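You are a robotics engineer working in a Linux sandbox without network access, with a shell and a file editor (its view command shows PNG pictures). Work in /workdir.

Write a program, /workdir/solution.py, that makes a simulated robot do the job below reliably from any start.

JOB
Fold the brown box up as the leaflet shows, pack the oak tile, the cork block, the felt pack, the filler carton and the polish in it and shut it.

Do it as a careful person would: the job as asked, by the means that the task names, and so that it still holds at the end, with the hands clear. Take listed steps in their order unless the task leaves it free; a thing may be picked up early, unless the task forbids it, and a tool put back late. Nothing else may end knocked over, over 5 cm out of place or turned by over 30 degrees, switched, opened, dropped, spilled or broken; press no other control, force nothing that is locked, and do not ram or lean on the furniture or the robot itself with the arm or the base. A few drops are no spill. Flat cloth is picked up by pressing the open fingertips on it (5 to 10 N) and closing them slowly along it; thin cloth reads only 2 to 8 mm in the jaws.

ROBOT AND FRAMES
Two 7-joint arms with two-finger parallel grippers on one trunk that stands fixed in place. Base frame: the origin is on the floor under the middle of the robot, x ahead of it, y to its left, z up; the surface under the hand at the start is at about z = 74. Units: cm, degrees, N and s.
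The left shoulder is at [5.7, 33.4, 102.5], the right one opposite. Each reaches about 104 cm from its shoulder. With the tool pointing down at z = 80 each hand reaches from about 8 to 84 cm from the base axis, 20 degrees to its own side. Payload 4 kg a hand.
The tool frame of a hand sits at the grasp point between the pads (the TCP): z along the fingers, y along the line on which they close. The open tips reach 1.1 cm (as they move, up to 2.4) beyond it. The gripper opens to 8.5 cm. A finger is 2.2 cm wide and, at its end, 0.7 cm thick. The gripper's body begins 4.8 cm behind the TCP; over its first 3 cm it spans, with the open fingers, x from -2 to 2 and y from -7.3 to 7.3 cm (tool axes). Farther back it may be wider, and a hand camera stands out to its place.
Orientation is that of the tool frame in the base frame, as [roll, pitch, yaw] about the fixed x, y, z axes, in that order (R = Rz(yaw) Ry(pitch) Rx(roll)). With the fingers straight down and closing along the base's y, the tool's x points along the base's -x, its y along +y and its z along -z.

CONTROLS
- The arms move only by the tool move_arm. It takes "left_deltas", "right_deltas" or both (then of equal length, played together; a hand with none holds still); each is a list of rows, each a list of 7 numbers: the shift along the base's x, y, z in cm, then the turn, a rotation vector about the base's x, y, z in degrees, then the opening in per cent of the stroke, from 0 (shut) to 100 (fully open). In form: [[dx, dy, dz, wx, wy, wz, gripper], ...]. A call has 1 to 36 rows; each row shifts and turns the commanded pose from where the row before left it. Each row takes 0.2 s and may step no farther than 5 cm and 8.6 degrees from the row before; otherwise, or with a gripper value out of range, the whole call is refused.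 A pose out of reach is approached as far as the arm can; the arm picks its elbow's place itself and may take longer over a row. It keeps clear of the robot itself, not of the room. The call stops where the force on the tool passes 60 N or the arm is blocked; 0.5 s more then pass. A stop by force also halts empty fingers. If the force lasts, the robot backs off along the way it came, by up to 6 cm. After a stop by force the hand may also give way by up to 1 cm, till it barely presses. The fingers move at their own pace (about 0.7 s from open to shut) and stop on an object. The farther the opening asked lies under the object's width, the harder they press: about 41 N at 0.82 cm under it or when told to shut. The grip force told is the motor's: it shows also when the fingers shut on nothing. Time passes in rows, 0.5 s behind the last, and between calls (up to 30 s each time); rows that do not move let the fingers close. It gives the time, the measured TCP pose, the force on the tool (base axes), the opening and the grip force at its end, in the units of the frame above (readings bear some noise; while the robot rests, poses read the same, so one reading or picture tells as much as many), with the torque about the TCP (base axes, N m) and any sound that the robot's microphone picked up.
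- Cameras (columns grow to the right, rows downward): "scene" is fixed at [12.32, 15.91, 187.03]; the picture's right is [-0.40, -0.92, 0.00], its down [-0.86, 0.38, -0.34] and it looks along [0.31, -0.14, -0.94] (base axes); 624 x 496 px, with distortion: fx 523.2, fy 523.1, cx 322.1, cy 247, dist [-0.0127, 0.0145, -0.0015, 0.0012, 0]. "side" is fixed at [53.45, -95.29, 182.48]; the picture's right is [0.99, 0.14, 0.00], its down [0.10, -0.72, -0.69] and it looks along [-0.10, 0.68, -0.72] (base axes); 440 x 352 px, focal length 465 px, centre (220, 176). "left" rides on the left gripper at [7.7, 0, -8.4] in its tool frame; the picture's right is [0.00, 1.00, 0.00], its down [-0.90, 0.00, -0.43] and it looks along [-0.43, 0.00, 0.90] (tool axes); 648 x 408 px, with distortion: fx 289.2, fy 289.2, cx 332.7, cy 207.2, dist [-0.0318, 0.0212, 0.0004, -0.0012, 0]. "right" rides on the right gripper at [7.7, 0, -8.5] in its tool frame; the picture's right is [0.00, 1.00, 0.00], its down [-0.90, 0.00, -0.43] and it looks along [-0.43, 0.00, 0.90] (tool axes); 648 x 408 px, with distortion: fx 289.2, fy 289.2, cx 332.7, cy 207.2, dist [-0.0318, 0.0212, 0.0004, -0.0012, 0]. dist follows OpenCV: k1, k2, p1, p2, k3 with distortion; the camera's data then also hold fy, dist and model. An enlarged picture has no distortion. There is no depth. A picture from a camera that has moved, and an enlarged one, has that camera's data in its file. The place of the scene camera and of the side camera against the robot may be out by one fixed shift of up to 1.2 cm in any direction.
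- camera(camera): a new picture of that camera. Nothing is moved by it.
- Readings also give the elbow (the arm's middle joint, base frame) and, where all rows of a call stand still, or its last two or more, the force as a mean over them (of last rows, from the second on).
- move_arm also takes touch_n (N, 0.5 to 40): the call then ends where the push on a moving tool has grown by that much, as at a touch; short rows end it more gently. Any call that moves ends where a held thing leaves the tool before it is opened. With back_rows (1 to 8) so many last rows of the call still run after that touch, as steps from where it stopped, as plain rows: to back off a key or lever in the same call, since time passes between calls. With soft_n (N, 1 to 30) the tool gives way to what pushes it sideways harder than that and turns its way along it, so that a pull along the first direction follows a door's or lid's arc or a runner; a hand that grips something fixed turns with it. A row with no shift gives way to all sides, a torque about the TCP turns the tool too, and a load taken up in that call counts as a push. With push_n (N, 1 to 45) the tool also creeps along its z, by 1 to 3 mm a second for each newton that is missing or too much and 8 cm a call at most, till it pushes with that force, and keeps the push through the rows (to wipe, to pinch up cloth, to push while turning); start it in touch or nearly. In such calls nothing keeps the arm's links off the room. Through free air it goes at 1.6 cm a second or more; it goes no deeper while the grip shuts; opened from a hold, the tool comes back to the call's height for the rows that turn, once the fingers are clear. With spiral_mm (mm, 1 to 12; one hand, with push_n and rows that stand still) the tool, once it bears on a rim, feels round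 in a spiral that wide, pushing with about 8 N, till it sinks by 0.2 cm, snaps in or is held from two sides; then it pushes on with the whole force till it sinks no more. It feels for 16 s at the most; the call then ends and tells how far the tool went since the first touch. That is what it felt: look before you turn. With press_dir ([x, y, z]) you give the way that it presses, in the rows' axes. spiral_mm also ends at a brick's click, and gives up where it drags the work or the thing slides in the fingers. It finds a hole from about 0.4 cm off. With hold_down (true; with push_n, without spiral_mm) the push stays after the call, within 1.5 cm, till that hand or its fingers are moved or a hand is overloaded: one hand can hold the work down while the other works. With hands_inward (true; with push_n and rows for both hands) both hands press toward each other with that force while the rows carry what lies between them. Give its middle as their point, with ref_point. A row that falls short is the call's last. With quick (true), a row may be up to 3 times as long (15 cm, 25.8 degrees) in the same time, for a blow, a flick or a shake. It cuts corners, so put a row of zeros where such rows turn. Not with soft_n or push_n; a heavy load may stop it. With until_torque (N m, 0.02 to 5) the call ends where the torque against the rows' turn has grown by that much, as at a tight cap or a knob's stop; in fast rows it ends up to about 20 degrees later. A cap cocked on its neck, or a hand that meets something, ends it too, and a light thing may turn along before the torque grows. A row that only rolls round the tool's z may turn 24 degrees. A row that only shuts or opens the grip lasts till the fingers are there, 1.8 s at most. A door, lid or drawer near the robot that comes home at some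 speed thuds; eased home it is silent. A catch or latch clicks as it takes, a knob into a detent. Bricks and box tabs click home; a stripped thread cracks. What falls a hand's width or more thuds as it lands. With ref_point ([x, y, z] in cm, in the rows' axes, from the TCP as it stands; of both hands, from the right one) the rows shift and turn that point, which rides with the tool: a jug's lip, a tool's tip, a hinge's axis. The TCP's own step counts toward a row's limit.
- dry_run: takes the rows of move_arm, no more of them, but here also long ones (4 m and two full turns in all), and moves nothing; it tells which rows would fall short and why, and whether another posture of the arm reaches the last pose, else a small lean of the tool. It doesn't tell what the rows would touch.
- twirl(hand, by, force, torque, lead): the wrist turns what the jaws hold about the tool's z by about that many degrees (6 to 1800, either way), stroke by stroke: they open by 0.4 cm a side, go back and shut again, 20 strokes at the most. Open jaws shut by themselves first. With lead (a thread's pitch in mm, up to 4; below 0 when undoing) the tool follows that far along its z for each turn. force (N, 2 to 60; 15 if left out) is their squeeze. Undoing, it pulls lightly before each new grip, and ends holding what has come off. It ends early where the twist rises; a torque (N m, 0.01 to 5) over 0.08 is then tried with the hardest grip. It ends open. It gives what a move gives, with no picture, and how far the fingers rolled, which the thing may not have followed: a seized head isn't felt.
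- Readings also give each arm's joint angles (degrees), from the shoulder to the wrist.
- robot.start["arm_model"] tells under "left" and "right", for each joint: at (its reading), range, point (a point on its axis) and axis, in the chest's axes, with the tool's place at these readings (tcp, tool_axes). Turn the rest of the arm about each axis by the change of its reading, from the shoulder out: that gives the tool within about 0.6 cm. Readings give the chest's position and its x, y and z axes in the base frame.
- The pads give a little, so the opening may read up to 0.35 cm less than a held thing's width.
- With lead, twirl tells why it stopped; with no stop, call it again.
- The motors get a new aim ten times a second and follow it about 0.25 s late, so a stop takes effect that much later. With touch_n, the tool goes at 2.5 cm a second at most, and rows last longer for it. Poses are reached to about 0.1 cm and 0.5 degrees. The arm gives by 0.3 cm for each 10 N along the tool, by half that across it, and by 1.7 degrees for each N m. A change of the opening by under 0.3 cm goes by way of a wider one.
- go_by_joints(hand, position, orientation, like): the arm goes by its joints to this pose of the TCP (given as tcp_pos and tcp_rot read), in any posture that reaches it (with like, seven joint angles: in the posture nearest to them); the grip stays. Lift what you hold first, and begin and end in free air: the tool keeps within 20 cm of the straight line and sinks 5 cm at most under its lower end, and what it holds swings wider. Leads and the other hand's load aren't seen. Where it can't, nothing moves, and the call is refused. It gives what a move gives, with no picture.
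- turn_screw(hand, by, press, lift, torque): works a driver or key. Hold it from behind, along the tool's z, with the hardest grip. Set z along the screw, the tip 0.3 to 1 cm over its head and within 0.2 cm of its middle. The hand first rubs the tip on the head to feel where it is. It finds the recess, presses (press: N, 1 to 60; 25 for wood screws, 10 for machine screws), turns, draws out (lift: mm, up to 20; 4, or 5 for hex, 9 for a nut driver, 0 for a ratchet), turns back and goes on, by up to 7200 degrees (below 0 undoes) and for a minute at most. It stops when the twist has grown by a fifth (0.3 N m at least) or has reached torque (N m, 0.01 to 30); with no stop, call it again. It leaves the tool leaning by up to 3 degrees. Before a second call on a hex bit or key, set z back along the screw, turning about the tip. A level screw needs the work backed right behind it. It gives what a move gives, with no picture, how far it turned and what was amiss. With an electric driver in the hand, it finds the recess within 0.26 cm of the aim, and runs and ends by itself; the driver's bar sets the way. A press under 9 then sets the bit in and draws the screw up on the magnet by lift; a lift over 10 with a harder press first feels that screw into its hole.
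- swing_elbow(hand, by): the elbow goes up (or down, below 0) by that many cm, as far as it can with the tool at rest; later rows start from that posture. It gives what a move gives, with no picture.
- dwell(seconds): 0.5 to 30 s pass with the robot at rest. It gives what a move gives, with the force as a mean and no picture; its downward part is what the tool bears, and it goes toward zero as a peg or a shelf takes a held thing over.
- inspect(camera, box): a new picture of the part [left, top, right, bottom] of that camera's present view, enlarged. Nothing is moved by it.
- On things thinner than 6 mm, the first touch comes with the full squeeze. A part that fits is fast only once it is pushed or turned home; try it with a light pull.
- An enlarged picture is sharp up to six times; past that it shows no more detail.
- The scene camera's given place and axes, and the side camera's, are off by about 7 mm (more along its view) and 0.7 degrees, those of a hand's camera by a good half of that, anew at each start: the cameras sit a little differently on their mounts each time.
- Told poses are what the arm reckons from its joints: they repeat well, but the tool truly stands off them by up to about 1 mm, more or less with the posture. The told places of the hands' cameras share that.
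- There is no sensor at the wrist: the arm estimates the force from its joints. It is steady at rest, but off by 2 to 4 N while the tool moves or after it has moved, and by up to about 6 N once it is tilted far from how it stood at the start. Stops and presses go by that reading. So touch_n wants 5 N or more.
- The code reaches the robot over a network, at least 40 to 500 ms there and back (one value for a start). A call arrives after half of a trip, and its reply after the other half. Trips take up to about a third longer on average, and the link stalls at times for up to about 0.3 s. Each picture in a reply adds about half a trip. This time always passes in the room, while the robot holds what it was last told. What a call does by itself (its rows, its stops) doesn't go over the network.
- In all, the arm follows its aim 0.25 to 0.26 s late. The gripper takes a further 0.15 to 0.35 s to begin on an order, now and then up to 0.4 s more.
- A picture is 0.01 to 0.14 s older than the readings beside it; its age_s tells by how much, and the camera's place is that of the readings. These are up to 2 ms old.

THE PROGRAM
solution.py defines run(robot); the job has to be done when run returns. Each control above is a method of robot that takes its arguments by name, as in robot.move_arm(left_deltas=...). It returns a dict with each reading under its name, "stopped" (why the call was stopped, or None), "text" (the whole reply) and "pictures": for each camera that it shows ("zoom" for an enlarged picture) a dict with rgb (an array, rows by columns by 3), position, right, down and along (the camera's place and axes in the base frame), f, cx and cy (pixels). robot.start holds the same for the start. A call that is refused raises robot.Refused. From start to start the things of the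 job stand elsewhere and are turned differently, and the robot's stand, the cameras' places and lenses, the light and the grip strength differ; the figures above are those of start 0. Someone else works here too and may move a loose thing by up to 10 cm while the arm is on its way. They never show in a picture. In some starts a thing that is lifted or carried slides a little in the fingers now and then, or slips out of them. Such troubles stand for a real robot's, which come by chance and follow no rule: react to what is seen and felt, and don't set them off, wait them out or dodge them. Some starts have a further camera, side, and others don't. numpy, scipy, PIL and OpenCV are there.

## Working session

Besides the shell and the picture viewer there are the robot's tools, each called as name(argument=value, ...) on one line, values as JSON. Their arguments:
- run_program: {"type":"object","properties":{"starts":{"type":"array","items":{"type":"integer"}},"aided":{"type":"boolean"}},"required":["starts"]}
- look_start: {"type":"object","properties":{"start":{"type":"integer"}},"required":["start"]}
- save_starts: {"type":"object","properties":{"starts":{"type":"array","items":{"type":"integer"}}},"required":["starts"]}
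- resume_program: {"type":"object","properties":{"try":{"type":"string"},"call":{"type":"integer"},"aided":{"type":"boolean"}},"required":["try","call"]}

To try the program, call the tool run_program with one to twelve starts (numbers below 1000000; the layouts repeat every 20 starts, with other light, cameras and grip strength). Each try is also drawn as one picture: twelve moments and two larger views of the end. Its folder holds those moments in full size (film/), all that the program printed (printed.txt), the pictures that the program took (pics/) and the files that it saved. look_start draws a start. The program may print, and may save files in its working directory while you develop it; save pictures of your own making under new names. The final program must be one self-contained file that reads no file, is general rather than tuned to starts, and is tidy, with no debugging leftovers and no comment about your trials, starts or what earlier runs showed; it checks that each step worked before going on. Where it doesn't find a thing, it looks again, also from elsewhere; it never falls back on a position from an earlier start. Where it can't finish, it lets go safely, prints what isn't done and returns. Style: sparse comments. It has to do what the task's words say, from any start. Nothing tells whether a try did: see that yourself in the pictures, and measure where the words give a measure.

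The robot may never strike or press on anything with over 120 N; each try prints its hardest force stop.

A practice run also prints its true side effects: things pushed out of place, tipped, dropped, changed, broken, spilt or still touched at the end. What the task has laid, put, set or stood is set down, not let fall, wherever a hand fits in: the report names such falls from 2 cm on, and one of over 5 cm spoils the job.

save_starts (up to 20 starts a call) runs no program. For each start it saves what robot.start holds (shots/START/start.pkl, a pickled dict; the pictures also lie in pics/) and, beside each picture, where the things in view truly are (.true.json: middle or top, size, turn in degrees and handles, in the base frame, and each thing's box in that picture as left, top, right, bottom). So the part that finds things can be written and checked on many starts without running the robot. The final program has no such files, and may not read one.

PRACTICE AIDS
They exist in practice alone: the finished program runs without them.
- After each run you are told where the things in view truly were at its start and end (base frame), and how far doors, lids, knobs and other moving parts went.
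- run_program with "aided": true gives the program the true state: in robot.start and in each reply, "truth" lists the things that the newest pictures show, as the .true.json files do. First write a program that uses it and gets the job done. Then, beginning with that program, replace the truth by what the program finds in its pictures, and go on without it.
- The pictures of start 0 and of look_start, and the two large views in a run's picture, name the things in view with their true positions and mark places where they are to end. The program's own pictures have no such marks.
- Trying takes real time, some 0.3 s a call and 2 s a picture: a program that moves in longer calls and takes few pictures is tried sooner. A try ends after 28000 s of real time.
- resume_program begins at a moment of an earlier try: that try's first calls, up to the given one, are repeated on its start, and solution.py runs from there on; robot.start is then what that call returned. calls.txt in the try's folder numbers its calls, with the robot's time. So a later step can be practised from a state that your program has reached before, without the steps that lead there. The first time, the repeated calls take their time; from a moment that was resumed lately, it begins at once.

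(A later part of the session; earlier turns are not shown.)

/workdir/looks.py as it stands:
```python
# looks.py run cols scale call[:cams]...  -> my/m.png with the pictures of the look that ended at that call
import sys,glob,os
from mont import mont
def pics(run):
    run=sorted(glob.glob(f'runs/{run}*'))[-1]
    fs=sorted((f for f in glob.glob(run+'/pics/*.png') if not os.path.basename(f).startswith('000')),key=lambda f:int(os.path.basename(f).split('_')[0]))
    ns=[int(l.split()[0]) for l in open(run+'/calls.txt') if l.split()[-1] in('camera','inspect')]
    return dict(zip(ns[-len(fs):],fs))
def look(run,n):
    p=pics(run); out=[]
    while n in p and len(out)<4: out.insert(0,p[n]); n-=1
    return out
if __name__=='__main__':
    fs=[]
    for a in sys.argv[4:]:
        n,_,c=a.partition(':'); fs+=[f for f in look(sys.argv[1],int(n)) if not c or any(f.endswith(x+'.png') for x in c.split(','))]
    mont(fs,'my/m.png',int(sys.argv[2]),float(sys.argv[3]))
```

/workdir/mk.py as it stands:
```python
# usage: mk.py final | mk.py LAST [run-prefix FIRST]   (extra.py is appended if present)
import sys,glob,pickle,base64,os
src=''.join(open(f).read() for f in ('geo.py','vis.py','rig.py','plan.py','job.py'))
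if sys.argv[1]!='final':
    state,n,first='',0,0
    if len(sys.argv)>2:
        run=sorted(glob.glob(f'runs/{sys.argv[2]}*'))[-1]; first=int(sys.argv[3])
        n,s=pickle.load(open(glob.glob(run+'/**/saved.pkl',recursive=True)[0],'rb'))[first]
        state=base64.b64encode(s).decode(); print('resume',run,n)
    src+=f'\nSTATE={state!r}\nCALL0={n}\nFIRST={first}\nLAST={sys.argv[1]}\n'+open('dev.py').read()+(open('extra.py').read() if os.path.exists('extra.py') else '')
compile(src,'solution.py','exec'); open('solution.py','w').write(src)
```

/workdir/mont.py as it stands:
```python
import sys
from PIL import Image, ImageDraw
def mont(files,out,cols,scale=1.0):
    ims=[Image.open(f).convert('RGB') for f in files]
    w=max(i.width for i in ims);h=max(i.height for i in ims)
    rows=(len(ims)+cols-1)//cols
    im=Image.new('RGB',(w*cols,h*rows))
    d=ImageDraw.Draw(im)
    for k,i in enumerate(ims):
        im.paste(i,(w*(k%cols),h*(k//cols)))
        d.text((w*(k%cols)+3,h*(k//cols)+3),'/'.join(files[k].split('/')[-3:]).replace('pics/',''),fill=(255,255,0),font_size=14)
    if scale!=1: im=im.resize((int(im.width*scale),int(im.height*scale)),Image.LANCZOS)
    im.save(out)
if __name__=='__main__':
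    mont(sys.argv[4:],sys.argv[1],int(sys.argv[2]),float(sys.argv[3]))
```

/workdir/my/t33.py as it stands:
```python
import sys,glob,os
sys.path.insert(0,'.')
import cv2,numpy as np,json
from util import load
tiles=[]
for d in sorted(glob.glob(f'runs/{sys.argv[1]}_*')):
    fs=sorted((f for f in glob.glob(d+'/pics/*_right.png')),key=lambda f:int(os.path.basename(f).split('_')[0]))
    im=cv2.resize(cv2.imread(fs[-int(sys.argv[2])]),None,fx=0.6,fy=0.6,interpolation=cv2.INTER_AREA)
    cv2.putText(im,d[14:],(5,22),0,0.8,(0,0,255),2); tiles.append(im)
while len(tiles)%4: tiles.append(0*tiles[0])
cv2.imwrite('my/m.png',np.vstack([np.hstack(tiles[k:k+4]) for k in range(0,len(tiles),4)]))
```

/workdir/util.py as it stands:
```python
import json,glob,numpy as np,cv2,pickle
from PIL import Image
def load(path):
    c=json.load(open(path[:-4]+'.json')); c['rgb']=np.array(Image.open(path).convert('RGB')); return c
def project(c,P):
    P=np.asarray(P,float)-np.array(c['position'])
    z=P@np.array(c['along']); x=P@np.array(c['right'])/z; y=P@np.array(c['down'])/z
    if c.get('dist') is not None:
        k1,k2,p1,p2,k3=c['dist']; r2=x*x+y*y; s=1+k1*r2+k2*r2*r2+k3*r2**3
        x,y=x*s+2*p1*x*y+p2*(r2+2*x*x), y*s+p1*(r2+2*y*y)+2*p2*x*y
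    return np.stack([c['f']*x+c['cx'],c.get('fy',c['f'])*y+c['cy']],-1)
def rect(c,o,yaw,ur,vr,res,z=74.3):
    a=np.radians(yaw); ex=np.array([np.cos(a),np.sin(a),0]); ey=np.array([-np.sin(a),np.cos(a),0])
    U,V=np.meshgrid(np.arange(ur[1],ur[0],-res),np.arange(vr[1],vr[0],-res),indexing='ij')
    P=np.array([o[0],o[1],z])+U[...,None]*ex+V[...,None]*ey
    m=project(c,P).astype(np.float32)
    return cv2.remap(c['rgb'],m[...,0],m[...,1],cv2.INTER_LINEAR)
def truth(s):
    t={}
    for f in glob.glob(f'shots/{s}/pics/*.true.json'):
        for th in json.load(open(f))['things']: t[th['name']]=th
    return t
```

run_program(starts=[80,81,82,83,84,85,86,87,88,89])

```text
start 80: the program ran to its end; ended at 1185 s after 670 calls; force stops 0; side effects: none; picture: runs/064_start80/film.png
truly, at the start (base frame, cm): brown box middle [49.1, 3.0, 74.1], turned -19.0 degrees; oak tile middle [72.7, 48.7, 74.9], turned 90.0 degrees; brown box inside top [49.2, 3.2, 74.3], turned -19.0 degrees; cork block middle [42.5, 42.2, 74.9], turned 64.0 degrees; felt pack middle [41.7, -38.6, 74.9], turned -134.0 degrees; filler carton middle [40.6, -24.7, 74.8], turned -48.0 degrees; polish middle [30.2, -24.5, 74.9], turned 159.0 degrees; brown box right front ear middle [56.8, -13.6, 74.1], turned to -0.0 degrees (shut 90.0, open 0.0); brown box inner wall middle [43.1, -14.6, 74.1], turned to 0.0 degrees (shut 90.0, open 0.0); brown box wall top middle [44.0, -12.1, 74.1], turned to 0.0 degrees (shut 90.0, open 0.0); brown box front wall middle [44.9, -9.4, 74.1], turned to -0.0 degrees (shut 90.0, open 0.0); brown box right side middle [61.1, -1.1, 74.1], turned to 0.0 degrees (shut 90.0, open 0.0); brown box left lid wing middle [46.5, 31.4, 74.1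], turned to 0.0 degrees (shut 90.0, open 0.0); brown box left front ear middle [32.9, -5.5, 74.1], turned to -0.0 degrees (shut 90.0, open 0.0); brown box left back ear middle [41.4, 19.4, 74.1], turned to 0.0 degrees (shut 90.0, open 0.0); brown box lid middle [57.4, 27.4, 74.1], turned to 0.0 degrees (shut 90.0, open 0.0)
truly, at the end (base frame, cm): brown box wall top middle [51.2, 6.7, 79.0], turned to 94.9 degrees (shut 90.0, open 0.0); brown box front wall middle [51.1, 6.3, 76.6], turned to 89.5 degrees (shut 90.0, open 0.0); brown box lid flap middle [51.5, 7.4, 77.1], turned to 87.2 degrees (shut 90.0, open 0.0); brown box inner wall middle [51.3, 7.0, 76.6], turned to 84.3 degrees (shut 90.0, open 0.0); brown box back wall middle [58.4, 26.5, 76.6], turned to 87.4 degrees (shut 90.0, open 0.0); brown box lid middle [55.0, 17.1, 79.1], turned to 92.3 degrees (shut 90.0, open 0.0); brown box right side middle [64.2, 13.0, 76.6], turned to 91.5 degrees (shut 90.0, open 0.0); leaflet middle [79.0, -4.9, 87.3], turned -102.0 degrees; brown box left lid wing middle [45.7, 20.0, 77.2], turned to 90.8 degrees (shut 90.0, open 0.0); brown box left side middle [45.2, 19.8, 76.6], turned to 91.5 degrees (shut 90.0, open 0.0)
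truly, parts that move: brown box right front ear turns from 90 (shut) to 0 (open) degrees: -0 at the start, -76 to 163.8 on the way, 89.6 at the end; brown box inner wall turns from 90 (shut) to 0 (open) degrees: 0 at the start, -1.6 to 108.8 on the way, 84.3 at the end; brown box wall top turns from 90 (shut) to 0 (open) degrees: 0 at the start, 0 to 155.5 on the way, 94.9 at the end; brown box front wall turns from 90 (shut) to 0 (open) degrees: -0 at the start, -0.2 to 89.9 on the way, 89.5 at the end; brown box right side turns from 90 (shut) to 0 (open) degrees: 0 at the start, 0 to 160.1 on the way, 91.5 at the end; brown box left lid wing turns from 90 (shut) to 0 (open) degrees: 0 at the start, 0 to 153.9 on the way, 90.8 at the end; brown box left front ear turns from 90 (shut) to 0 (open) degrees: -0 at the start, -74.5 to 165.4 on the way, 89.6 at the end; brown box left back ear turns from 90 (shut) to 0 (open) degrees: 0 at the start, -74.4 to 164.7 on the way, 89.5 at the end
Could not lock the front wall: the front wall is bent by only 19 degrees
Could not lock the front wall: the front wall is bent by only 24 degrees
Could not lock the front wall: the front wall is bent by only 17 degrees
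Could not lock the front wall: the front wall is bent by only 17 degrees
Could not lock the front wall: the roll does not go flat
Could not lock the front wall: the roll does not go flat
Could not fold the near wing up: the near wing is bent by only 0 degrees
The box is folded, packed and shut.

start 81: the program ran to its end; ended at 651 s after 374 calls; force stops 0; side effects: none; picture: runs/064_start81/film.png
truly, at the start (base frame, cm): brown box middle [55.3, -22.0, 74.1], turned -7.0 degrees; oak tile middle [73.5, 34.9, 74.9], turned 96.0 degrees; brown box inside top [55.4, -21.8, 74.3], turned -7.0 degrees; cork block middle [58.6, 29.9, 74.9], turned -173.0 degrees; felt pack middle [56.9, -53.2, 74.9], turned -126.0 degrees; filler carton middle [65.6, -56.8, 74.8], turned 85.0 degrees; polish middle [44.9, -49.2, 74.9], turned -78.0 degrees; brown box wall top middle [53.5, -37.8, 74.1], turned to 0.0 degrees (shut 90.0, open 0.0); brown box inner wall middle [53.1, -40.5, 74.1], turned to 0.0 degrees (shut 90.0, open 0.0); brown box front wall middle [53.8, -35.0, 74.1], turned to -0.0 degrees (shut 90.0, open 0.0); brown box left front ear middle [41.3, -33.7, 74.1], turned to -0.0 degrees (shut 90.0, open 0.0); brown box right front ear middle [66.3, -36.6, 74.1], turned to -0.0 degrees (shut 90.0, open 0.0); brown box lid middle [58.4, 3.5, 74.1], turned to 0.0 degrees (shut 90.0, open 0.0); brown box left side middle [42.8, -20.5, 74.1], turned to 0.0 degrees (shut 90.0, open 0.0); brown box left lid wing middle [46.8, 5.3, 74.1], turned to 0.0 degrees (shut 90.0, open 0.0); brown box back wall middle [56.9, -9.0, 74.1], turned to -0.0 degrees (shut 90.0, open 0.0)
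truly, at the end (base frame, cm): brown box middle [54.6, -22.4, 74.1], turned -8.0 degrees; brown box inside top [54.7, -22.2, 74.3], turned -8.0 degrees; brown box wall top middle [53.2, -32.6, 79.0], turned to 94.1 degrees (shut 90.0, open 0.0); brown box lid flap middle [53.3, -31.8, 76.7], turned to 86.2 degrees (shut 90.0, open 0.0); brown box front wall middle [53.1, -32.9, 76.6], turned to 89.4 degrees (shut 90.0, open 0.0); brown box inner wall middle [53.2, -32.2, 76.6], turned to 85.1 degrees (shut 90.0, open 0.0); brown box lid middle [54.7, -21.7, 78.9], turned to 93.5 degrees (shut 90.0, open 0.0); brown box back wall middle [56.2, -11.7, 76.6], turned to 87.5 degrees (shut 90.0, open 0.0); brown box right lid wing middle [64.2, -23.3, 76.9], turned to 91.7 degrees (shut 90.0, open 0.0); brown box left lid wing middle [45.2, -20.6, 76.9], turned to 92.6 degrees (shut 90.0, open 0.0); brown box right side middle [64.6, -23.8, 76.6], turned to 91.3 degrees (shut 90.0, open 0.0); brown box left side middle [44.6, -20.9, 76.6], turned to 90.7 degrees (shut 90.0, open 0.0); leaflet middle [89.4, -21.2, 87.3], turned -96.0 degrees
truly, parts that move: brown box wall top turns from 90 (shut) to 0 (open) degrees: 0 at the start, 0 to 98.7 on the way, 94.1 at the end; brown box inner wall turns from 90 (shut) to 0 (open) degrees: 0 at the start, -1.6 to 109.4 on the way, 85.1 at the end; brown box front wall turns from 90 (shut) to 0 (open) degrees: -0 at the start, -0 to 91.1 on the way, 89.4 at the end; brown box left front ear turns from 90 (shut) to 0 (open) degrees: -0 at the start, -74.8 to 164.2 on the way, 89.6 at the end; brown box right front ear turns from 90 (shut) to 0 (open) degrees: -0 at the start, -76 to 163.5 on the way, 89.6 at the end; brown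 box lid turns from 90 (shut) to 0 (open) degrees: 0 at the start, -1.6 to 93.5 on the way, 93.5 at the end; brown box left side turns from 90 (shut) to 0 (open) degrees: 0 at the start, 0 to 159.7 on the way, 90.7 at the end; brown box left lid wing turns from 90 (shut) to 0 (open) degrees: 0 at the start, 0 to 157.6 on the way, 92.6 at the end
The box is folded, packed and shut.

start 82: the program ran to its end; ended at 611 s after 375 calls; force stops 0; side effects: none; picture: runs/064_start82/film.png
truly, at the start (base frame, cm): brown box middle [47.1, -24.2, 74.1], turned -13.0 degrees; oak tile middle [43.1, 25.6, 74.9], turned 97.0 degrees; brown box inside top [47.2, -24.0, 74.3], turned -13.0 degrees; cork block middle [51.6, 34.6, 74.9], turned -77.0 degrees; felt pack middle [44.2, -56.7, 74.9], turned -112.0 degrees; filler carton middle [55.6, -54.4, 74.8], turned -169.0 degrees; polish middle [31.0, -56.1, 74.9], turned 108.0 degrees; brown box left back ear middle [37.8, -8.6, 74.1], turned to 0.0 degrees (shut 90.0, open 0.0); brown box left lid wing middle [41.6, 3.8, 74.1], turned to 0.0 degrees (shut 90.0, open 0.0); brown box back wall middle [50.1, -11.4, 74.1], turned to -0.0 degrees (shut 90.0, open 0.0); brown box lid middle [52.9, 0.9, 74.1], turned to 0.0 degrees (shut 90.0, open 0.0); brown box left side middle [34.8, -21.4, 74.1], turned to 0.0 degrees (shut 90.0, open 0.0); brown box lid flap middle [55.6, 12.8, 74.1], turned to 0.0 degrees (shut 90.0, open 0.0); brown box right lid wing middle [64.3, -1.4, 74.1], turned to 0.0 degrees (shut 90.0, open 0.0); brown box right back ear middle [62.3, -14.2, 74.1], turned to 0.0 degrees (shut 90.0, open 0.0); brown box inner wall middle [43.0, -42.4, 74.1], turned to 0.0 degrees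 (shut 90.0, open 0.0)
truly, at the end (base frame, cm): brown box inside top [47.0, -23.6, 74.3], turned -14.0 degrees; brown box wall top middle [44.4, -33.8, 79.0], turned to 94.0 degrees (shut 90.0, open 0.0); brown box lid flap middle [44.6, -33.0, 76.6], turned to 86.1 degrees (shut 90.0, open 0.0); brown box front wall middle [44.3, -34.1, 76.6], turned to 89.4 degrees (shut 90.0, open 0.0); brown box inner wall middle [44.5, -33.4, 76.6], turned to 85.1 degrees (shut 90.0, open 0.0); brown box lid middle [47.1, -23.1, 78.9], turned to 93.6 degrees (shut 90.0, open 0.0); brown box back wall middle [49.5, -13.3, 76.6], turned to 87.5 degrees (shut 90.0, open 0.0); brown box right lid wing middle [56.3, -25.7, 76.9], turned to 93.6 degrees (shut 90.0, open 0.0); brown box left lid wing middle [37.7, -21.0, 76.9], turned to 92.3 degrees (shut 90.0, open 0.0); brown box right side middle [56.7, -26.2, 76.6], turned to 91.5 degrees (shut 90.0, open 0.0); brown box left side middle [37.1, -21.3, 76.6], turned to 90.1 degrees (shut 90.0, open 0.0); leaflet middle [79.4, -28.6, 87.3], turned -102.0 degrees
truly, parts that move: brown box left back ear turns from 90 (shut) to 0 (open) degrees: 0 at the start, -75.2 to 163.7 on the way, 89.4 at the end; brown box left lid wing turns from 90 (shut) to 0 (open) degrees: 0 at the start, 0 to 157.1 on the way, 92.3 at the end; brown box back wall turns from 90 (shut) to 0 (open) degrees: -0 at the start, -0.2 to 90.6 on the way, 87.5 at the end; brown box lid turns from 90 (shut) to 0 (open) degrees: 0 at the start, -1.6 to 93.6 on the way, 93.6 at the end; brown box left side turns from 90 (shut) to 0 (open) degrees: 0 at the start, 0 to 159.9 on the way, 90.1 at the end; brown box lid flap turns from 90 (shut) to 0 (open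) degrees: 0 at the start, 0 to 108 on the way, 86.1 at the end; brown box right lid wing turns from 90 (shut) to 0 (open) degrees: 0 at the start, 0 to 159.2 on the way, 93.6 at the end; brown box right back ear turns from 90 (shut) to 0 (open) degrees: 0 at the start, -76.4 to 161.8 on the way, 89.5 at the end
The box is folded, packed and shut.

start 83: the program ran to its end; ended at 745 s after 388 calls; force stops 0; side effects: none; picture: runs/064_start83/film.png
truly, at the start (base frame, cm): brown box middle [47.6, -5.7, 74.1], turned -17.0 degrees; oak tile middle [75.3, 39.3, 74.9], turned 30.0 degrees; brown box inside top [47.7, -5.6, 74.3], turned -17.0 degrees; cork block middle [42.1, 40.5, 74.9], turned 159.0 degrees; felt pack middle [36.0, -44.4, 74.9], turned 15.0 degrees; filler carton middle [54.7, -41.6, 74.8], turned -138.0 degrees; polish middle [34.1, -32.1, 74.9], turned -92.0 degrees; brown box inner wall middle [42.0, -23.5, 74.1], turned to 0.0 degrees (shut 90.0, open 0.0); brown box left back ear middle [39.5, 10.5, 74.1], turned to 0.0 degrees (shut 90.0, open 0.0); brown box wall top middle [42.9, -20.9, 74.1], turned to 0.0 degrees (shut 90.0, open 0.0); brown box left lid wing middle [44.3, 22.6, 74.1], turned to 0.0 degrees (shut 90.0, open 0.0); brown box front wall middle [43.7, -18.3, 74.1], turned to -0.0 degrees (shut 90.0, open 0.0); brown box back wall middle [51.6, 6.8, 74.1], turned to -0.0 degrees (shut 90.0, open 0.0); brown box right front ear middle [55.7, -22.2, 74.1], turned to -0.0 degrees (shut 90.0, open 0.0); brown box lid middle [55.3, 18.8, 74.1], turned to 0.0 degrees (shut 90.0, open 0.0); brown box left side middle [35.6, -2.0, 74.1], turned to 0.0 degrees (shut 90.0, open 0.0)
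truly, at the end (base frame, cm): brown box inside top [47.3, -6.0, 74.3], turned -17.0 degrees; brown box wall top middle [44.1, -16.0, 79.0], turned to 94.1 degrees (shut 90.0, open 0.0); brown box lid flap middle [44.4, -15.2, 76.7], turned to 86.2 degrees (shut 90.0, open 0.0); brown box front wall middle [44.0, -16.3, 76.6], turned to 89.4 degrees (shut 90.0, open 0.0); brown box inner wall middle [44.3, -15.6, 76.6], turned to 85.1 degrees (shut 90.0, open 0.0); brown box lid middle [47.4, -5.5, 78.9], turned to 93.5 degrees (shut 90.0, open 0.0); brown box back wall middle [50.4, 4.1, 76.6], turned to 87.5 degrees (shut 90.0, open 0.0); brown box left lid wing middle [38.2, -2.9, 76.9], turned to 93.4 degrees (shut 90.0, open 0.0); brown box right lid wing middle [56.5, -8.6, 76.9], turned to 93.1 degrees (shut 90.0, open 0.0); brown box left side middle [37.6, -3.1, 76.6], turned to 91.4 degrees (shut 90.0, open 0.0); brown box right side middle [56.9, -9.2, 76.6], turned to 90.5 degrees (shut 90.0, open 0.0); leaflet middle [79.2, -10.8, 87.3], turned -103.0 degrees
truly, parts that move: brown box inner wall turns from 90 (shut) to 0 (open) degrees: 0 at the start, -1.6 to 109 on the way, 85.1 at the end; brown box left back ear turns from 90 (shut) to 0 (open) degrees: 0 at the start, -75.7 to 165.1 on the way, 89.5 at the end; brown box wall top turns from 90 (shut) to 0 (open) degrees: 0 at the start, 0 to 98.6 on the way, 94.1 at the end; brown box left lid wing turns from 90 (shut) to 0 (open) degrees: 0 at the start, 0 to 158.2 on the way, 93.4 at the end; brown box front wall turns from 90 (shut) to 0 (open) degrees: -0 at the start, -0 to 90.7 on the way, 89.4 at the end; brown box back wall turns from 90 (shut) to 0 (open) degrees: -0 at the start,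 -0.2 to 90.6 on the way, 87.5 at the end; brown box right front ear turns from 90 (shut) to 0 (open) degrees: -0 at the start, -76.1 to 163.9 on the way, 89.6 at the end; brown box lid turns from 90 (shut) to 0 (open) degrees: 0 at the start, -1.6 to 93.5 on the way, 93.5 at the end
The box is folded, packed and shut.

start 84: the program ran to its end; ended at 639 s after 383 calls; force stops 0; side effects: none; picture: runs/064_start84/film.png
truly, at the start (base frame, cm): brown box middle [55.8, -6.0, 74.1], turned -26.0 degrees; oak tile middle [43.6, 18.3, 74.9], turned 84.0 degrees; brown box inside top [55.9, -5.9, 74.3], turned -26.0 degrees; cork block middle [53.4, 37.4, 74.9], turned 115.0 degrees; felt pack middle [45.6, -49.2, 74.9], turned -32.0 degrees; filler carton middle [54.7, -48.2, 74.8], turned -94.0 degrees; polish middle [43.9, -38.6, 74.9], turned 126.0 degrees; brown box left back ear middle [50.2, 11.2, 74.1], turned to 0.0 degrees (shut 90.0, open 0.0); brown box left side middle [44.5, -0.5, 74.1], turned to 0.0 degrees (shut 90.0, open 0.0); brown box inner wall middle [47.6, -22.8, 74.1], turned to 0.0 degrees (shut 90.0, open 0.0); brown box wall top middle [48.8, -20.3, 74.1], turned to 0.0 degrees (shut 90.0, open 0.0); brown box front wall middle [50.1, -17.8, 74.1], turned to -0.0 degrees (shut 90.0, open 0.0); brown box back wall middle [61.6, 5.8, 74.1], turned to -0.0 degrees (shut 90.0, open 0.0); brown box left lid wing middle [56.8, 22.5, 74.1], turned to 0.0 degrees (shut 90.0, open 0.0); brown box right front ear middle [61.3, -23.5, 74.1], turned to -0.0 degrees (shut 90.0, open 0.0); brown box left front ear middle [38.7, -12.4, 74.1], turned to -0.0 degrees (shut 90.0, open 0.0)
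truly, at the end (base frame, cm): brown box middle [55.5, -6.3, 74.1], turned -26.0 degrees; brown box inside top [55.6, -6.1, 74.3], turned -26.0 degrees; brown box wall top middle [51.1, -15.6, 79.0], turned to 94.5 degrees (shut 90.0, open 0.0); brown box lid flap middle [51.4, -14.9, 76.9], turned to 86.8 degrees (shut 90.0, open 0.0); brown box front wall middle [50.9, -15.9, 76.6], turned to 89.5 degrees (shut 90.0, open 0.0); brown box inner wall middle [51.2, -15.3, 76.6], turned to 84.6 degrees (shut 90.0, open 0.0); brown box lid middle [55.8, -5.6, 79.0], turned to 92.9 degrees (shut 90.0, open 0.0); brown box back wall middle [60.1, 3.5, 76.6], turned to 87.4 degrees (shut 90.0, open 0.0); brown box left lid wing middle [47.0, -1.8, 77.0], turned to 91.2 degrees (shut 90.0, open 0.0); brown box right lid wing middle [64.4, -10.1, 77.0], turned to 92.2 degrees (shut 90.0, open 0.0); brown box left side middle [46.4, -1.9, 76.6], turned to 90.4 degrees (shut 90.0, open 0.0); brown box right side middle [64.7, -10.6, 76.6], turned to 90.4 degrees (shut 90.0, open 0.0); leaflet middle [84.4, -16.2, 87.3], turned -96.0 degrees
truly, parts that move: brown box left back ear turns from 90 (shut) to 0 (open) degrees: 0 at the start, -74 to 163.7 on the way, 89.5 at the end; brown box left side turns from 90 (shut) to 0 (open) degrees: 0 at the start, 0 to 159.5 on the way, 90.4 at the end; brown box inner wall turns from 90 (shut) to 0 (open) degrees: 0 at the start, -0.8 to 109.2 on the way, 84.6 at the end; brown box wall top turns from 90 (shut) to 0 (open) degrees: 0 at the start, 0 to 98.2 on the way, 94.5 at the end; brown box front wall turns from 90 (shut) to 0 (open) degrees: -0 at the start, -0 to 91.1 on the way, 89.5 at the end; brown box back wall turns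 from 90 (shut) to 0 (open) degrees: -0 at the start, -0.2 to 90.6 on the way, 87.4 at the end; brown box left lid wing turns from 90 (shut) to 0 (open) degrees: 0 at the start, 0 to 155 on the way, 91.2 at the end; brown box right front ear turns from 90 (shut) to 0 (open) degrees: -0 at the start, -76.4 to 162.1 on the way, 89.6 at the end
The box is folded, packed and shut.

start 85: the program ran to its end; ended at 697 s after 400 calls; force stops 0; side effects: none; picture: runs/064_start85/film.png
truly, at the start (base frame, cm): brown box middle [40.1, -16.7, 74.1], turned -19.0 degrees; oak tile middle [71.5, 20.8, 74.9], turned 163.0 degrees; brown box inside top [40.2, -16.5, 74.3], turned -19.0 degrees; cork block middle [42.8, 38.4, 74.9], turned 48.0 degrees; felt pack middle [43.6, -49.9, 74.9], turned 147.0 degrees; filler carton middle [53.1, -53.1, 74.8], turned 173.0 degrees; polish middle [27.5, -43.5, 74.9], turned -50.0 degrees; brown box left back ear middle [32.4, -0.3, 74.1], turned to 0.0 degrees (shut 90.0, open 0.0); brown box back wall middle [44.4, -4.3, 74.1], turned to -0.0 degrees (shut 90.0, open 0.0); brown box left lid wing middle [37.5, 11.7, 74.1], turned to 0.0 degrees (shut 90.0, open 0.0); brown box lid middle [48.4, 7.7, 74.1], turned to 0.0 degrees (shut 90.0, open 0.0); brown box left side middle [28.2, -12.6, 74.1], turned to 0.0 degrees (shut 90.0, open 0.0); brown box right back ear middle [56.3, -8.4, 74.1], turned to 0.0 degrees (shut 90.0, open 0.0); brown box right lid wing middle [59.5, 4.2, 74.1], turned to 0.0 degrees (shut 90.0, open 0.0); brown box right front ear middle [47.8, -33.3, 74.1], turned to -0.0 degrees (shut 90.0, open 0.0); brown box right side middle [52.1, -20.8, 74.1], turned to 0.0 degrees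 (shut 90.0, open 0.0)
truly, at the end (base frame, cm): brown box inside top [39.7, -16.8, 74.3], turned -20.0 degrees; brown box wall top middle [36.2, -26.7, 79.0], turned to 92.9 degrees (shut 90.0, open 0.0); brown box lid flap middle [36.5, -25.9, 76.8], turned to 86.5 degrees (shut 90.0, open 0.0); brown box inner wall middle [36.3, -26.3, 76.6], turned to 86.3 degrees (shut 90.0, open 0.0); brown box front wall middle [36.1, -27.0, 76.6], turned to 89.4 degrees (shut 90.0, open 0.0); brown box lid middle [39.9, -16.3, 78.9], turned to 93.2 degrees (shut 90.0, open 0.0); brown box right lid wing middle [48.8, -19.8, 77.0], turned to 93.5 degrees (shut 90.0, open 0.0); brown box right side middle [49.2, -20.3, 76.6], turned to 90.4 degrees (shut 90.0, open 0.0); brown box back wall middle [43.3, -6.8, 76.6], turned to 87.5 degrees (shut 90.0, open 0.0); brown box left lid wing middle [30.8, -13.4, 77.0], turned to 94.2 degrees (shut 90.0, open 0.0); brown box left side middle [30.1, -13.5, 76.6], turned to 90.3 degrees (shut 90.0, open 0.0); leaflet middle [74.4, -22.2, 87.3], turned -98.0 degrees
truly, parts that move: brown box left back ear turns from 90 (shut) to 0 (open) degrees: 0 at the start, -76.5 to 162.2 on the way, 89.4 at the end; brown box back wall turns from 90 (shut) to 0 (open) degrees: -0 at the start, -0.2 to 90.6 on the way, 87.5 at the end; brown box left lid wing turns from 90 (shut) to 0 (open) degrees: 0 at the start, 0 to 159.8 on the way, 94.2 at the end; brown box lid turns from 90 (shut) to 0 (open) degrees: 0 at the start, -1.6 to 93.2 on the way, 93.2 at the end; brown box left side turns from 90 (shut) to 0 (open) degrees: 0 at the start, 0 to 160.3 on the way, 90.3 at the end; brown box right back ear turns from 90 (shut) to 0 (open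) degrees: 0 at the start, -76.5 to 164.4 on the way, 93 at the end; brown box right lid wing turns from 90 (shut) to 0 (open) degrees: 0 at the start, 0 to 158.9 on the way, 93.5 at the end; brown box right front ear turns from 90 (shut) to 0 (open) degrees: -0 at the start, -76.5 to 163.9 on the way, 89.6 at the end
Could not raise the front wall: the front wall is bent by only 0 degrees
The box is folded, packed and shut.

start 86: the program ran to its end; ended at 702 s after 405 calls; force stops 0; side effects: none; picture: runs/064_start86/film.png
truly, at the start (base frame, cm): brown box middle [56.0, 3.6, 74.1], turned -7.0 degrees; oak tile middle [70.5, 50.8, 74.9], turned 162.0 degrees; brown box inside top [56.0, 3.8, 74.3], turned -7.0 degrees; cork block middle [50.4, 53.1, 74.9], turned 1.0 degrees; felt pack middle [41.2, -23.9, 74.9], turned -175.0 degrees; filler carton middle [61.7, -33.3, 74.8], turned -79.0 degrees; polish middle [43.1, -35.5, 74.9], turned -130.0 degrees; brown box left back ear middle [45.2, 18.2, 74.1], turned to 0.0 degrees (shut 90.0, open 0.0); brown box left lid wing middle [47.8, 31.0, 74.1], turned to 0.0 degrees (shut 90.0, open 0.0); brown box inner wall middle [53.7, -14.9, 74.1], turned to 0.0 degrees (shut 90.0, open 0.0); brown box wall top middle [54.0, -12.1, 74.1], turned to 0.0 degrees (shut 90.0, open 0.0); brown box back wall middle [57.7, 16.7, 74.1], turned to -0.0 degrees (shut 90.0, open 0.0); brown box lid middle [59.3, 29.2, 74.1], turned to 0.0 degrees (shut 90.0, open 0.0); brown box front wall middle [54.4, -9.4, 74.1], turned to -0.0 degrees (shut 90.0, open 0.0); brown box left front ear middle [41.8, -7.9, 74.1], turned to -0.0 degrees (shut 90.0, open 0.0); brown box left side middle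 [43.5, 5.2, 74.1], turned to 0.0 degrees (shut 90.0, open 0.0)
truly, at the end (base frame, cm): brown box inside top [55.6, 3.1, 74.3], turned -8.0 degrees; brown box wall top middle [54.0, -7.3, 79.0], turned to 91.0 degrees (shut 90.0, open 0.0); brown box lid flap middle [54.2, -6.5, 76.7], turned to 86.3 degrees (shut 90.0, open 0.0); brown box inner wall middle [54.1, -6.9, 76.6], turned to 88.2 degrees (shut 90.0, open 0.0); brown box front wall middle [54.0, -7.6, 76.6], turned to 89.4 degrees (shut 90.0, open 0.0); brown box lid middle [55.6, 3.7, 78.9], turned to 93.4 degrees (shut 90.0, open 0.0); brown box back wall middle [57.1, 13.6, 76.6], turned to 87.5 degrees (shut 90.0, open 0.0); brown box left lid wing middle [46.0, 4.8, 76.9], turned to 91.3 degrees (shut 90.0, open 0.0); brown box right lid wing middle [65.1, 2.0, 76.9], turned to 92.0 degrees (shut 90.0, open 0.0); brown box left side middle [45.5, 4.4, 76.6], turned to 90.5 degrees (shut 90.0, open 0.0); brown box right side middle [65.6, 1.5, 76.6], turned to 90.2 degrees (shut 90.0, open 0.0); leaflet middle [84.4, -1.2, 87.3], turned -96.0 degrees
truly, parts that move: brown box left back ear turns from 90 (shut) to 0 (open) degrees: 0 at the start, -75.3 to 163 on the way, 89.5 at the end; brown box left lid wing turns from 90 (shut) to 0 (open) degrees: 0 at the start, 0 to 155.5 on the way, 91.3 at the end; brown box inner wall turns from 90 (shut) to 0 (open) degrees: 0 at the start, -1.6 to 110.3 on the way, 88.2 at the end; brown box wall top turns from 90 (shut) to 0 (open) degrees: 0 at the start, -0.3 to 98.4 on the way, 91 at the end; brown box back wall turns from 90 (shut) to 0 (open) degrees: -0 at the start, -0.2 to 90.6 on the way, 87.5 at the end; brown box lid turns from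 90 (shut) to 0 (open) degrees: 0 at the start, -1.6 to 93.4 on the way, 93.4 at the end; brown box front wall turns from 90 (shut) to 0 (open) degrees: -0 at the start, -0 to 90.8 on the way, 89.4 at the end; brown box left front ear turns from 90 (shut) to 0 (open) degrees: -0 at the start, -75.3 to 165.3 on the way, 89.6 at the end
Could not raise the front wall: the front wall is bent by only 0 degrees
The box is folded, packed and shut.

start 87: the program ran to its end; ended at 738 s after 440 calls; force stops 0; side effects: none; picture: runs/064_start87/film.png
truly, at the start (base frame, cm): brown box middle [42.2, 1.1, 74.1], turned 11.0 degrees; oak tile middle [40.7, 58.7, 74.9], turned -40.0 degrees; brown box inside top [42.1, 1.2, 74.3], turned 11.0 degrees; cork block middle [36.5, 48.4, 74.9], turned -25.0 degrees; felt pack middle [36.0, -34.7, 74.9], turned 145.0 degrees; filler carton middle [50.4, -32.5, 74.8], turned 16.0 degrees; polish middle [26.5, -22.9, 74.9], turned 68.0 degrees; brown box right lid wing middle [48.4, 28.9, 74.1], turned to 0.0 degrees (shut 90.0, open 0.0); brown box right back ear middle [51.9, 16.4, 74.1], turned to 0.0 degrees (shut 90.0, open 0.0); brown box lid middle [37.1, 26.3, 74.1], turned to 0.0 degrees (shut 90.0, open 0.0); brown box back wall middle [39.6, 13.9, 74.1], turned to -0.0 degrees (shut 90.0, open 0.0); brown box lid flap middle [34.7, 38.2, 74.1], turned to 0.0 degrees (shut 90.0, open 0.0); brown box right side middle [54.5, 3.6, 74.1], turned to 0.0 degrees (shut 90.0, open 0.0); brown box inner wall middle [45.8, -17.2, 74.1], turned to 0.0 degrees (shut 90.0, open 0.0); brown box wall top middle [45.3, -14.5, 74.1], turned to -0.0 degrees (shut 90.0, open 0.0); brown box left lid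 wing middle [25.6, 24.3, 74.1], turned to 0.0 degrees (shut 90.0, open 0.0)
truly, at the end (base frame, cm): brown box inside top [41.7, 0.9, 74.3], turned 11.0 degrees; brown box wall top middle [43.7, -9.4, 79.0], turned to 94.0 degrees (shut 90.0, open 0.0); brown box lid flap middle [43.6, -8.6, 76.8], turned to 86.4 degrees (shut 90.0, open 0.0); brown box front wall middle [43.8, -9.8, 76.6], turned to 89.4 degrees (shut 90.0, open 0.0); brown box inner wall middle [43.7, -9.1, 76.6], turned to 85.1 degrees (shut 90.0, open 0.0); brown box lid middle [41.6, 1.4, 78.9], turned to 93.3 degrees (shut 90.0, open 0.0); brown box back wall middle [39.7, 11.3, 76.6], turned to 87.5 degrees (shut 90.0, open 0.0); brown box left lid wing middle [32.2, -0.8, 77.0], turned to 91.2 degrees (shut 90.0, open 0.0); brown box right lid wing middle [51.1, 3.0, 77.0], turned to 92.4 degrees (shut 90.0, open 0.0); brown box left side middle [31.8, -1.2, 76.6], turned to 90.4 degrees (shut 90.0, open 0.0); brown box right side middle [51.7, 2.7, 76.6], turned to 90.9 degrees (shut 90.0, open 0.0); leaflet middle [74.3, 0.0, 87.3], turned -95.0 degrees
truly, parts that move: brown box right lid wing turns from 90 (shut) to 0 (open) degrees: 0 at the start, 0 to 157.1 on the way, 92.4 at the end; brown box right back ear turns from 90 (shut) to 0 (open) degrees: 0 at the start, -76.4 to 162.1 on the way, 89.5 at the end; brown box lid turns from 90 (shut) to 0 (open) degrees: 0 at the start, -1.7 to 93.3 on the way, 93.3 at the end; brown box back wall turns from 90 (shut) to 0 (open) degrees: -0 at the start, -0.2 to 90.6 on the way, 87.5 at the end; brown box lid flap turns from 90 (shut) to 0 (open) degrees: 0 at the start, 0 to 107.5 on the way, 86.4 at the end; brown box right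 side turns from 90 (shut) to 0 (open) degrees: 0 at the start, 0 to 160.3 on the way, 90.9 at the end; brown box inner wall turns from 90 (shut) to 0 (open) degrees: 0 at the start, -1.6 to 108.8 on the way, 85.1 at the end; brown box wall top turns from 90 (shut) to 0 (open) degrees: -0 at the start, -0 to 98.5 on the way, 94 at the end
Could not pack the oak tile: it has slipped from the fingers
Could not pack the polish: it has slipped from the fingers
The box is folded, packed and shut.

start 88: the program ran to its end; ended at 655 s after 394 calls; force stops 0; side effects: none; picture: runs/064_start88/film.png
truly, at the start (base frame, cm): brown box middle [48.7, -6.7, 74.1], turned -21.0 degrees; oak tile middle [40.8, 34.7, 74.9], turned -125.0 degrees; brown box inside top [48.8, -6.5, 74.3], turned -21.0 degrees; cork block middle [61.7, 44.0, 74.9], turned 39.0 degrees; felt pack middle [48.3, -37.4, 74.9], turned 89.0 degrees; filler carton middle [60.5, -35.5, 74.8], turned 6.0 degrees; polish middle [56.9, -48.4, 74.9], turned 11.0 degrees; brown box lid middle [58.1, 17.3, 74.1], turned to 0.0 degrees (shut 90.0, open 0.0); brown box back wall middle [53.5, 5.6, 74.1], turned to -0.0 degrees (shut 90.0, open 0.0); brown box left lid wing middle [47.4, 21.9, 74.1], turned to 0.0 degrees (shut 90.0, open 0.0); brown box left back ear middle [41.8, 10.1, 74.1], turned to 0.0 degrees (shut 90.0, open 0.0); brown box inner wall middle [41.9, -24.0, 74.1], turned to 0.0 degrees (shut 90.0, open 0.0); brown box wall top middle [42.9, -21.5, 74.1], turned to 0.0 degrees (shut 90.0, open 0.0); brown box front wall middle [43.9, -18.9, 74.1], turned to -0.0 degrees (shut 90.0, open 0.0); brown box right lid wing middle [69.1, 13.4, 74.1], turned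 to 0.0 degrees (shut 90.0, open 0.0); brown box right front ear middle [55.6, -23.6, 74.1], turned to -0.0 degrees (shut 90.0, open 0.0)
truly, at the end (base frame, cm): brown box inside top [48.1, -7.5, 74.3], turned -22.0 degrees; brown box wall top middle [44.2, -17.2, 79.1], turned to 88.9 degrees (shut 90.0, open 0.0); brown box lid flap middle [44.5, -16.5, 76.8], turned to 86.4 degrees (shut 90.0, open 0.0); brown box inner wall middle [44.3, -16.9, 76.7], turned to 90.3 degrees (shut 90.0, open 0.0); brown box front wall middle [44.1, -17.5, 76.6], turned to 89.4 degrees (shut 90.0, open 0.0); brown box lid middle [48.3, -7.0, 78.9], turned to 93.3 degrees (shut 90.0, open 0.0); brown box back wall middle [52.0, 2.4, 76.6], turned to 87.5 degrees (shut 90.0, open 0.0); brown box left lid wing middle [39.3, -3.7, 77.0], turned to 93.0 degrees (shut 90.0, open 0.0); brown box right lid wing middle [57.1, -10.8, 77.0], turned to 92.6 degrees (shut 90.0, open 0.0); brown box left side middle [38.6, -3.9, 76.6], turned to 90.4 degrees (shut 90.0, open 0.0); brown box right side middle [57.4, -11.4, 76.6], turned to 90.2 degrees (shut 90.0, open 0.0); leaflet middle [79.4, -11.2, 87.3], turned -96.0 degrees
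truly, parts that move: brown box lid turns from 90 (shut) to 0 (open) degrees: 0 at the start, -1.6 to 93.3 on the way, 93.3 at the end; brown box back wall turns from 90 (shut) to 0 (open) degrees: -0 at the start, -0.2 to 90.6 on the way, 87.5 at the end; brown box left lid wing turns from 90 (shut) to 0 (open) degrees: 0 at the start, 0 to 158.3 on the way, 93 at the end; brown box left back ear turns from 90 (shut) to 0 (open) degrees: 0 at the start, -76.7 to 163.7 on the way, 89.5 at the end; brown box inner wall turns from 90 (shut) to 0 (open) degrees: 0 at the start, -0.9 to 109.2 on the way, 90.3 at the end; brown box wall top turns from 90 (shut) to 0 (open) degrees: 0 at the start, 0 to 98.4 on the way, 88.9 at the end; brown box front wall turns from 90 (shut) to 0 (open) degrees: -0 at the start, -0 to 90.8 on the way, 89.4 at the end; brown box right lid wing turns from 90 (shut) to 0 (open) degrees: 0 at the start, 0 to 157.6 on the way, 92.6 at the end
The box is folded, packed and shut.

start 89: the program ran to its end; ended at 717 s after 406 calls; force stops 0; side effects: none; picture: runs/064_start89/film.png
truly, at the start (base frame, cm): brown box middle [50.8, -6.3, 74.1], turned -15.0 degrees; oak tile middle [49.2, 44.8, 74.9], turned 105.0 degrees; brown box inside top [50.8, -6.1, 74.3], turned -15.0 degrees; cork block middle [58.2, 55.1, 74.9], turned -29.0 degrees; felt pack middle [67.5, -40.9, 74.9], turned -120.0 degrees; filler carton middle [63.6, -29.2, 74.8], turned -16.0 degrees; polish middle [42.4, -35.0, 74.9], turned 153.0 degrees; brown box front wall middle [47.3, -19.0, 74.1], turned to -0.0 degrees (shut 90.0, open 0.0); brown box wall top middle [46.6, -21.7, 74.1], turned to 0.0 degrees (shut 90.0, open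 0.0); brown box left lid wing middle [46.4, 21.9, 74.1], turned to 0.0 degrees (shut 90.0, open 0.0); brown box inner wall middle [45.9, -24.3, 74.1], turned to 0.0 degrees (shut 90.0, open 0.0); brown box right front ear middle [59.4, -22.4, 74.1], turned to -0.0 degrees (shut 90.0, open 0.0); brown box lid middle [57.5, 18.5, 74.1], turned to 0.0 degrees (shut 90.0, open 0.0); brown box right side middle [62.9, -9.6, 74.1], turned to 0.0 degrees (shut 90.0, open 0.0); brown box left back ear middle [42.1, 9.6, 74.1], turned to 0.0 degrees (shut 90.0, open 0.0); brown box lid flap middle [60.7, 30.2, 74.1], turned to 0.0 degrees (shut 90.0, open 0.0)
truly, at the end (base frame, cm): brown box wall top middle [47.8, -16.6, 79.0], turned to 94.0 degrees (shut 90.0, open 0.0); brown box lid flap middle [48.0, -15.8, 76.7], turned to 86.4 degrees (shut 90.0, open 0.0); brown box front wall middle [47.7, -16.9, 76.6], turned to 89.4 degrees (shut 90.0, open 0.0); brown box inner wall middle [47.9, -16.2, 76.6], turned to 85.1 degrees (shut 90.0, open 0.0); brown box lid middle [50.7, -5.9, 78.9], turned to 93.3 degrees (shut 90.0, open 0.0); brown box right lid wing middle [59.9, -8.7, 77.0], turned to 93.6 degrees (shut 90.0, open 0.0); brown box right side middle [60.3, -9.2, 76.6], turned to 90.9 degrees (shut 90.0, open 0.0); brown box back wall middle [53.4, 3.8, 76.6], turned to 87.5 degrees (shut 90.0, open 0.0); brown box left lid wing middle [41.4, -3.7, 77.0], turned to 92.8 degrees (shut 90.0, open 0.0); brown box left side middle [40.8, -3.9, 76.6], turned to 91.5 degrees (shut 90.0, open 0.0); leaflet middle [84.9, -3.7, 87.3], turned -98.0 degrees
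truly, parts that move: brown box front wall turns from 90 (shut) to 0 (open) degrees: -0 at the start, -0 to 90.8 on the way, 89.4 at the end; brown box wall top turns from 90 (shut) to 0 (open) degrees: 0 at the start, 0 to 98.7 on the way, 94 at the end; brown box left lid wing turns from 90 (shut) to 0 (open) degrees: 0 at the start, 0 to 157.7 on the way, 92.8 at the end; brown box inner wall turns from 90 (shut) to 0 (open) degrees: 0 at the start, -1.6 to 109.5 on the way, 85.1 at the end; brown box right front ear turns from 90 (shut) to 0 (open) degrees: -0 at the start, -76.9 to 165.1 on the way, 89.6 at the end; brown box lid turns from 90 (shut) to 0 (open) degrees: 0 at the start, -1.6 to 93.3 on the way, 93.3 at the end; brown box right side turns from 90 (shut) to 0 (open) degrees: 0 at the start, 0 to 160.4 on the way, 90.9 at the end; brown box left back ear turns from 90 (shut) to 0 (open) degrees: 0 at the start, -76.1 to 164.4 on the way, 89.5 at the end
Could not pack the felt pack: it is not squarely and alone between the fingers
The box is folded, packed and shut.
```

```bash
cd /workdir; python3 my/t33.py 064 3; cp my/m.png my/m2.png; awk '{print $1, $2, $4}' runs/064_start80/calls.txt | awk '{ if ($3=="camera") {c=$1; t=$2} else { if (c>80 && c<420) printf "L%s@%d ", c, t; c=0} }'; echo
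```

```text
L82@166 L91@186 L96@193 L105@213 L112@226 L126@258 L132@269 L153@304 L159@311 L167@329 L198@379 L204@386 L215@407 L246@460 L253@470 L259@478 L289@527 L296@536 L302@544 L337@596 L344@606 L381@663 L387@671 L410@705 L417@718 
```

View /workdir/my/m2.png

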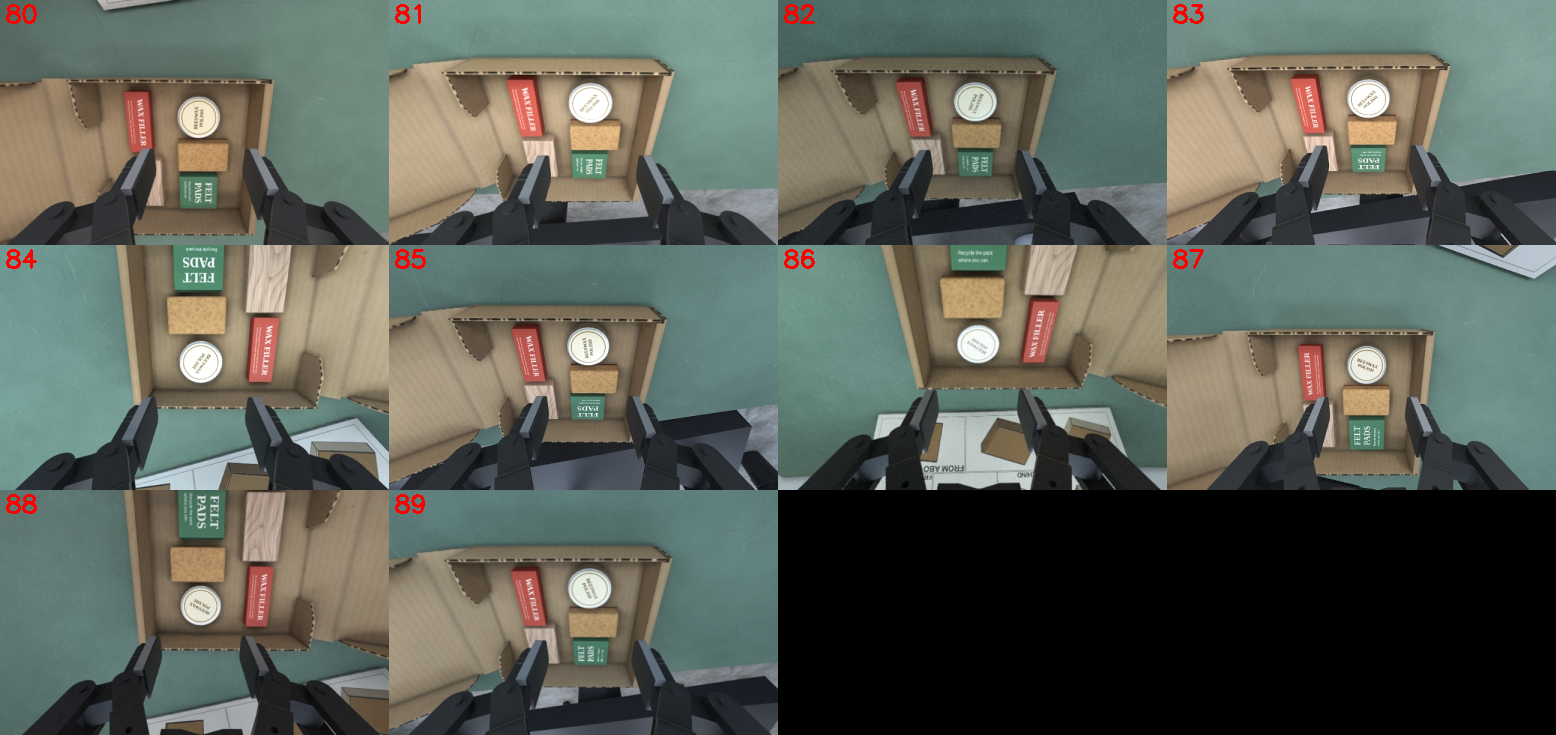

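```bash
cd /workdir && python3 looks.py 064_start80 3 0.75 112:right 126:right 126:side 132:right 153:right 159:side; python3 mk.py 8
```

```text
(no output)
```

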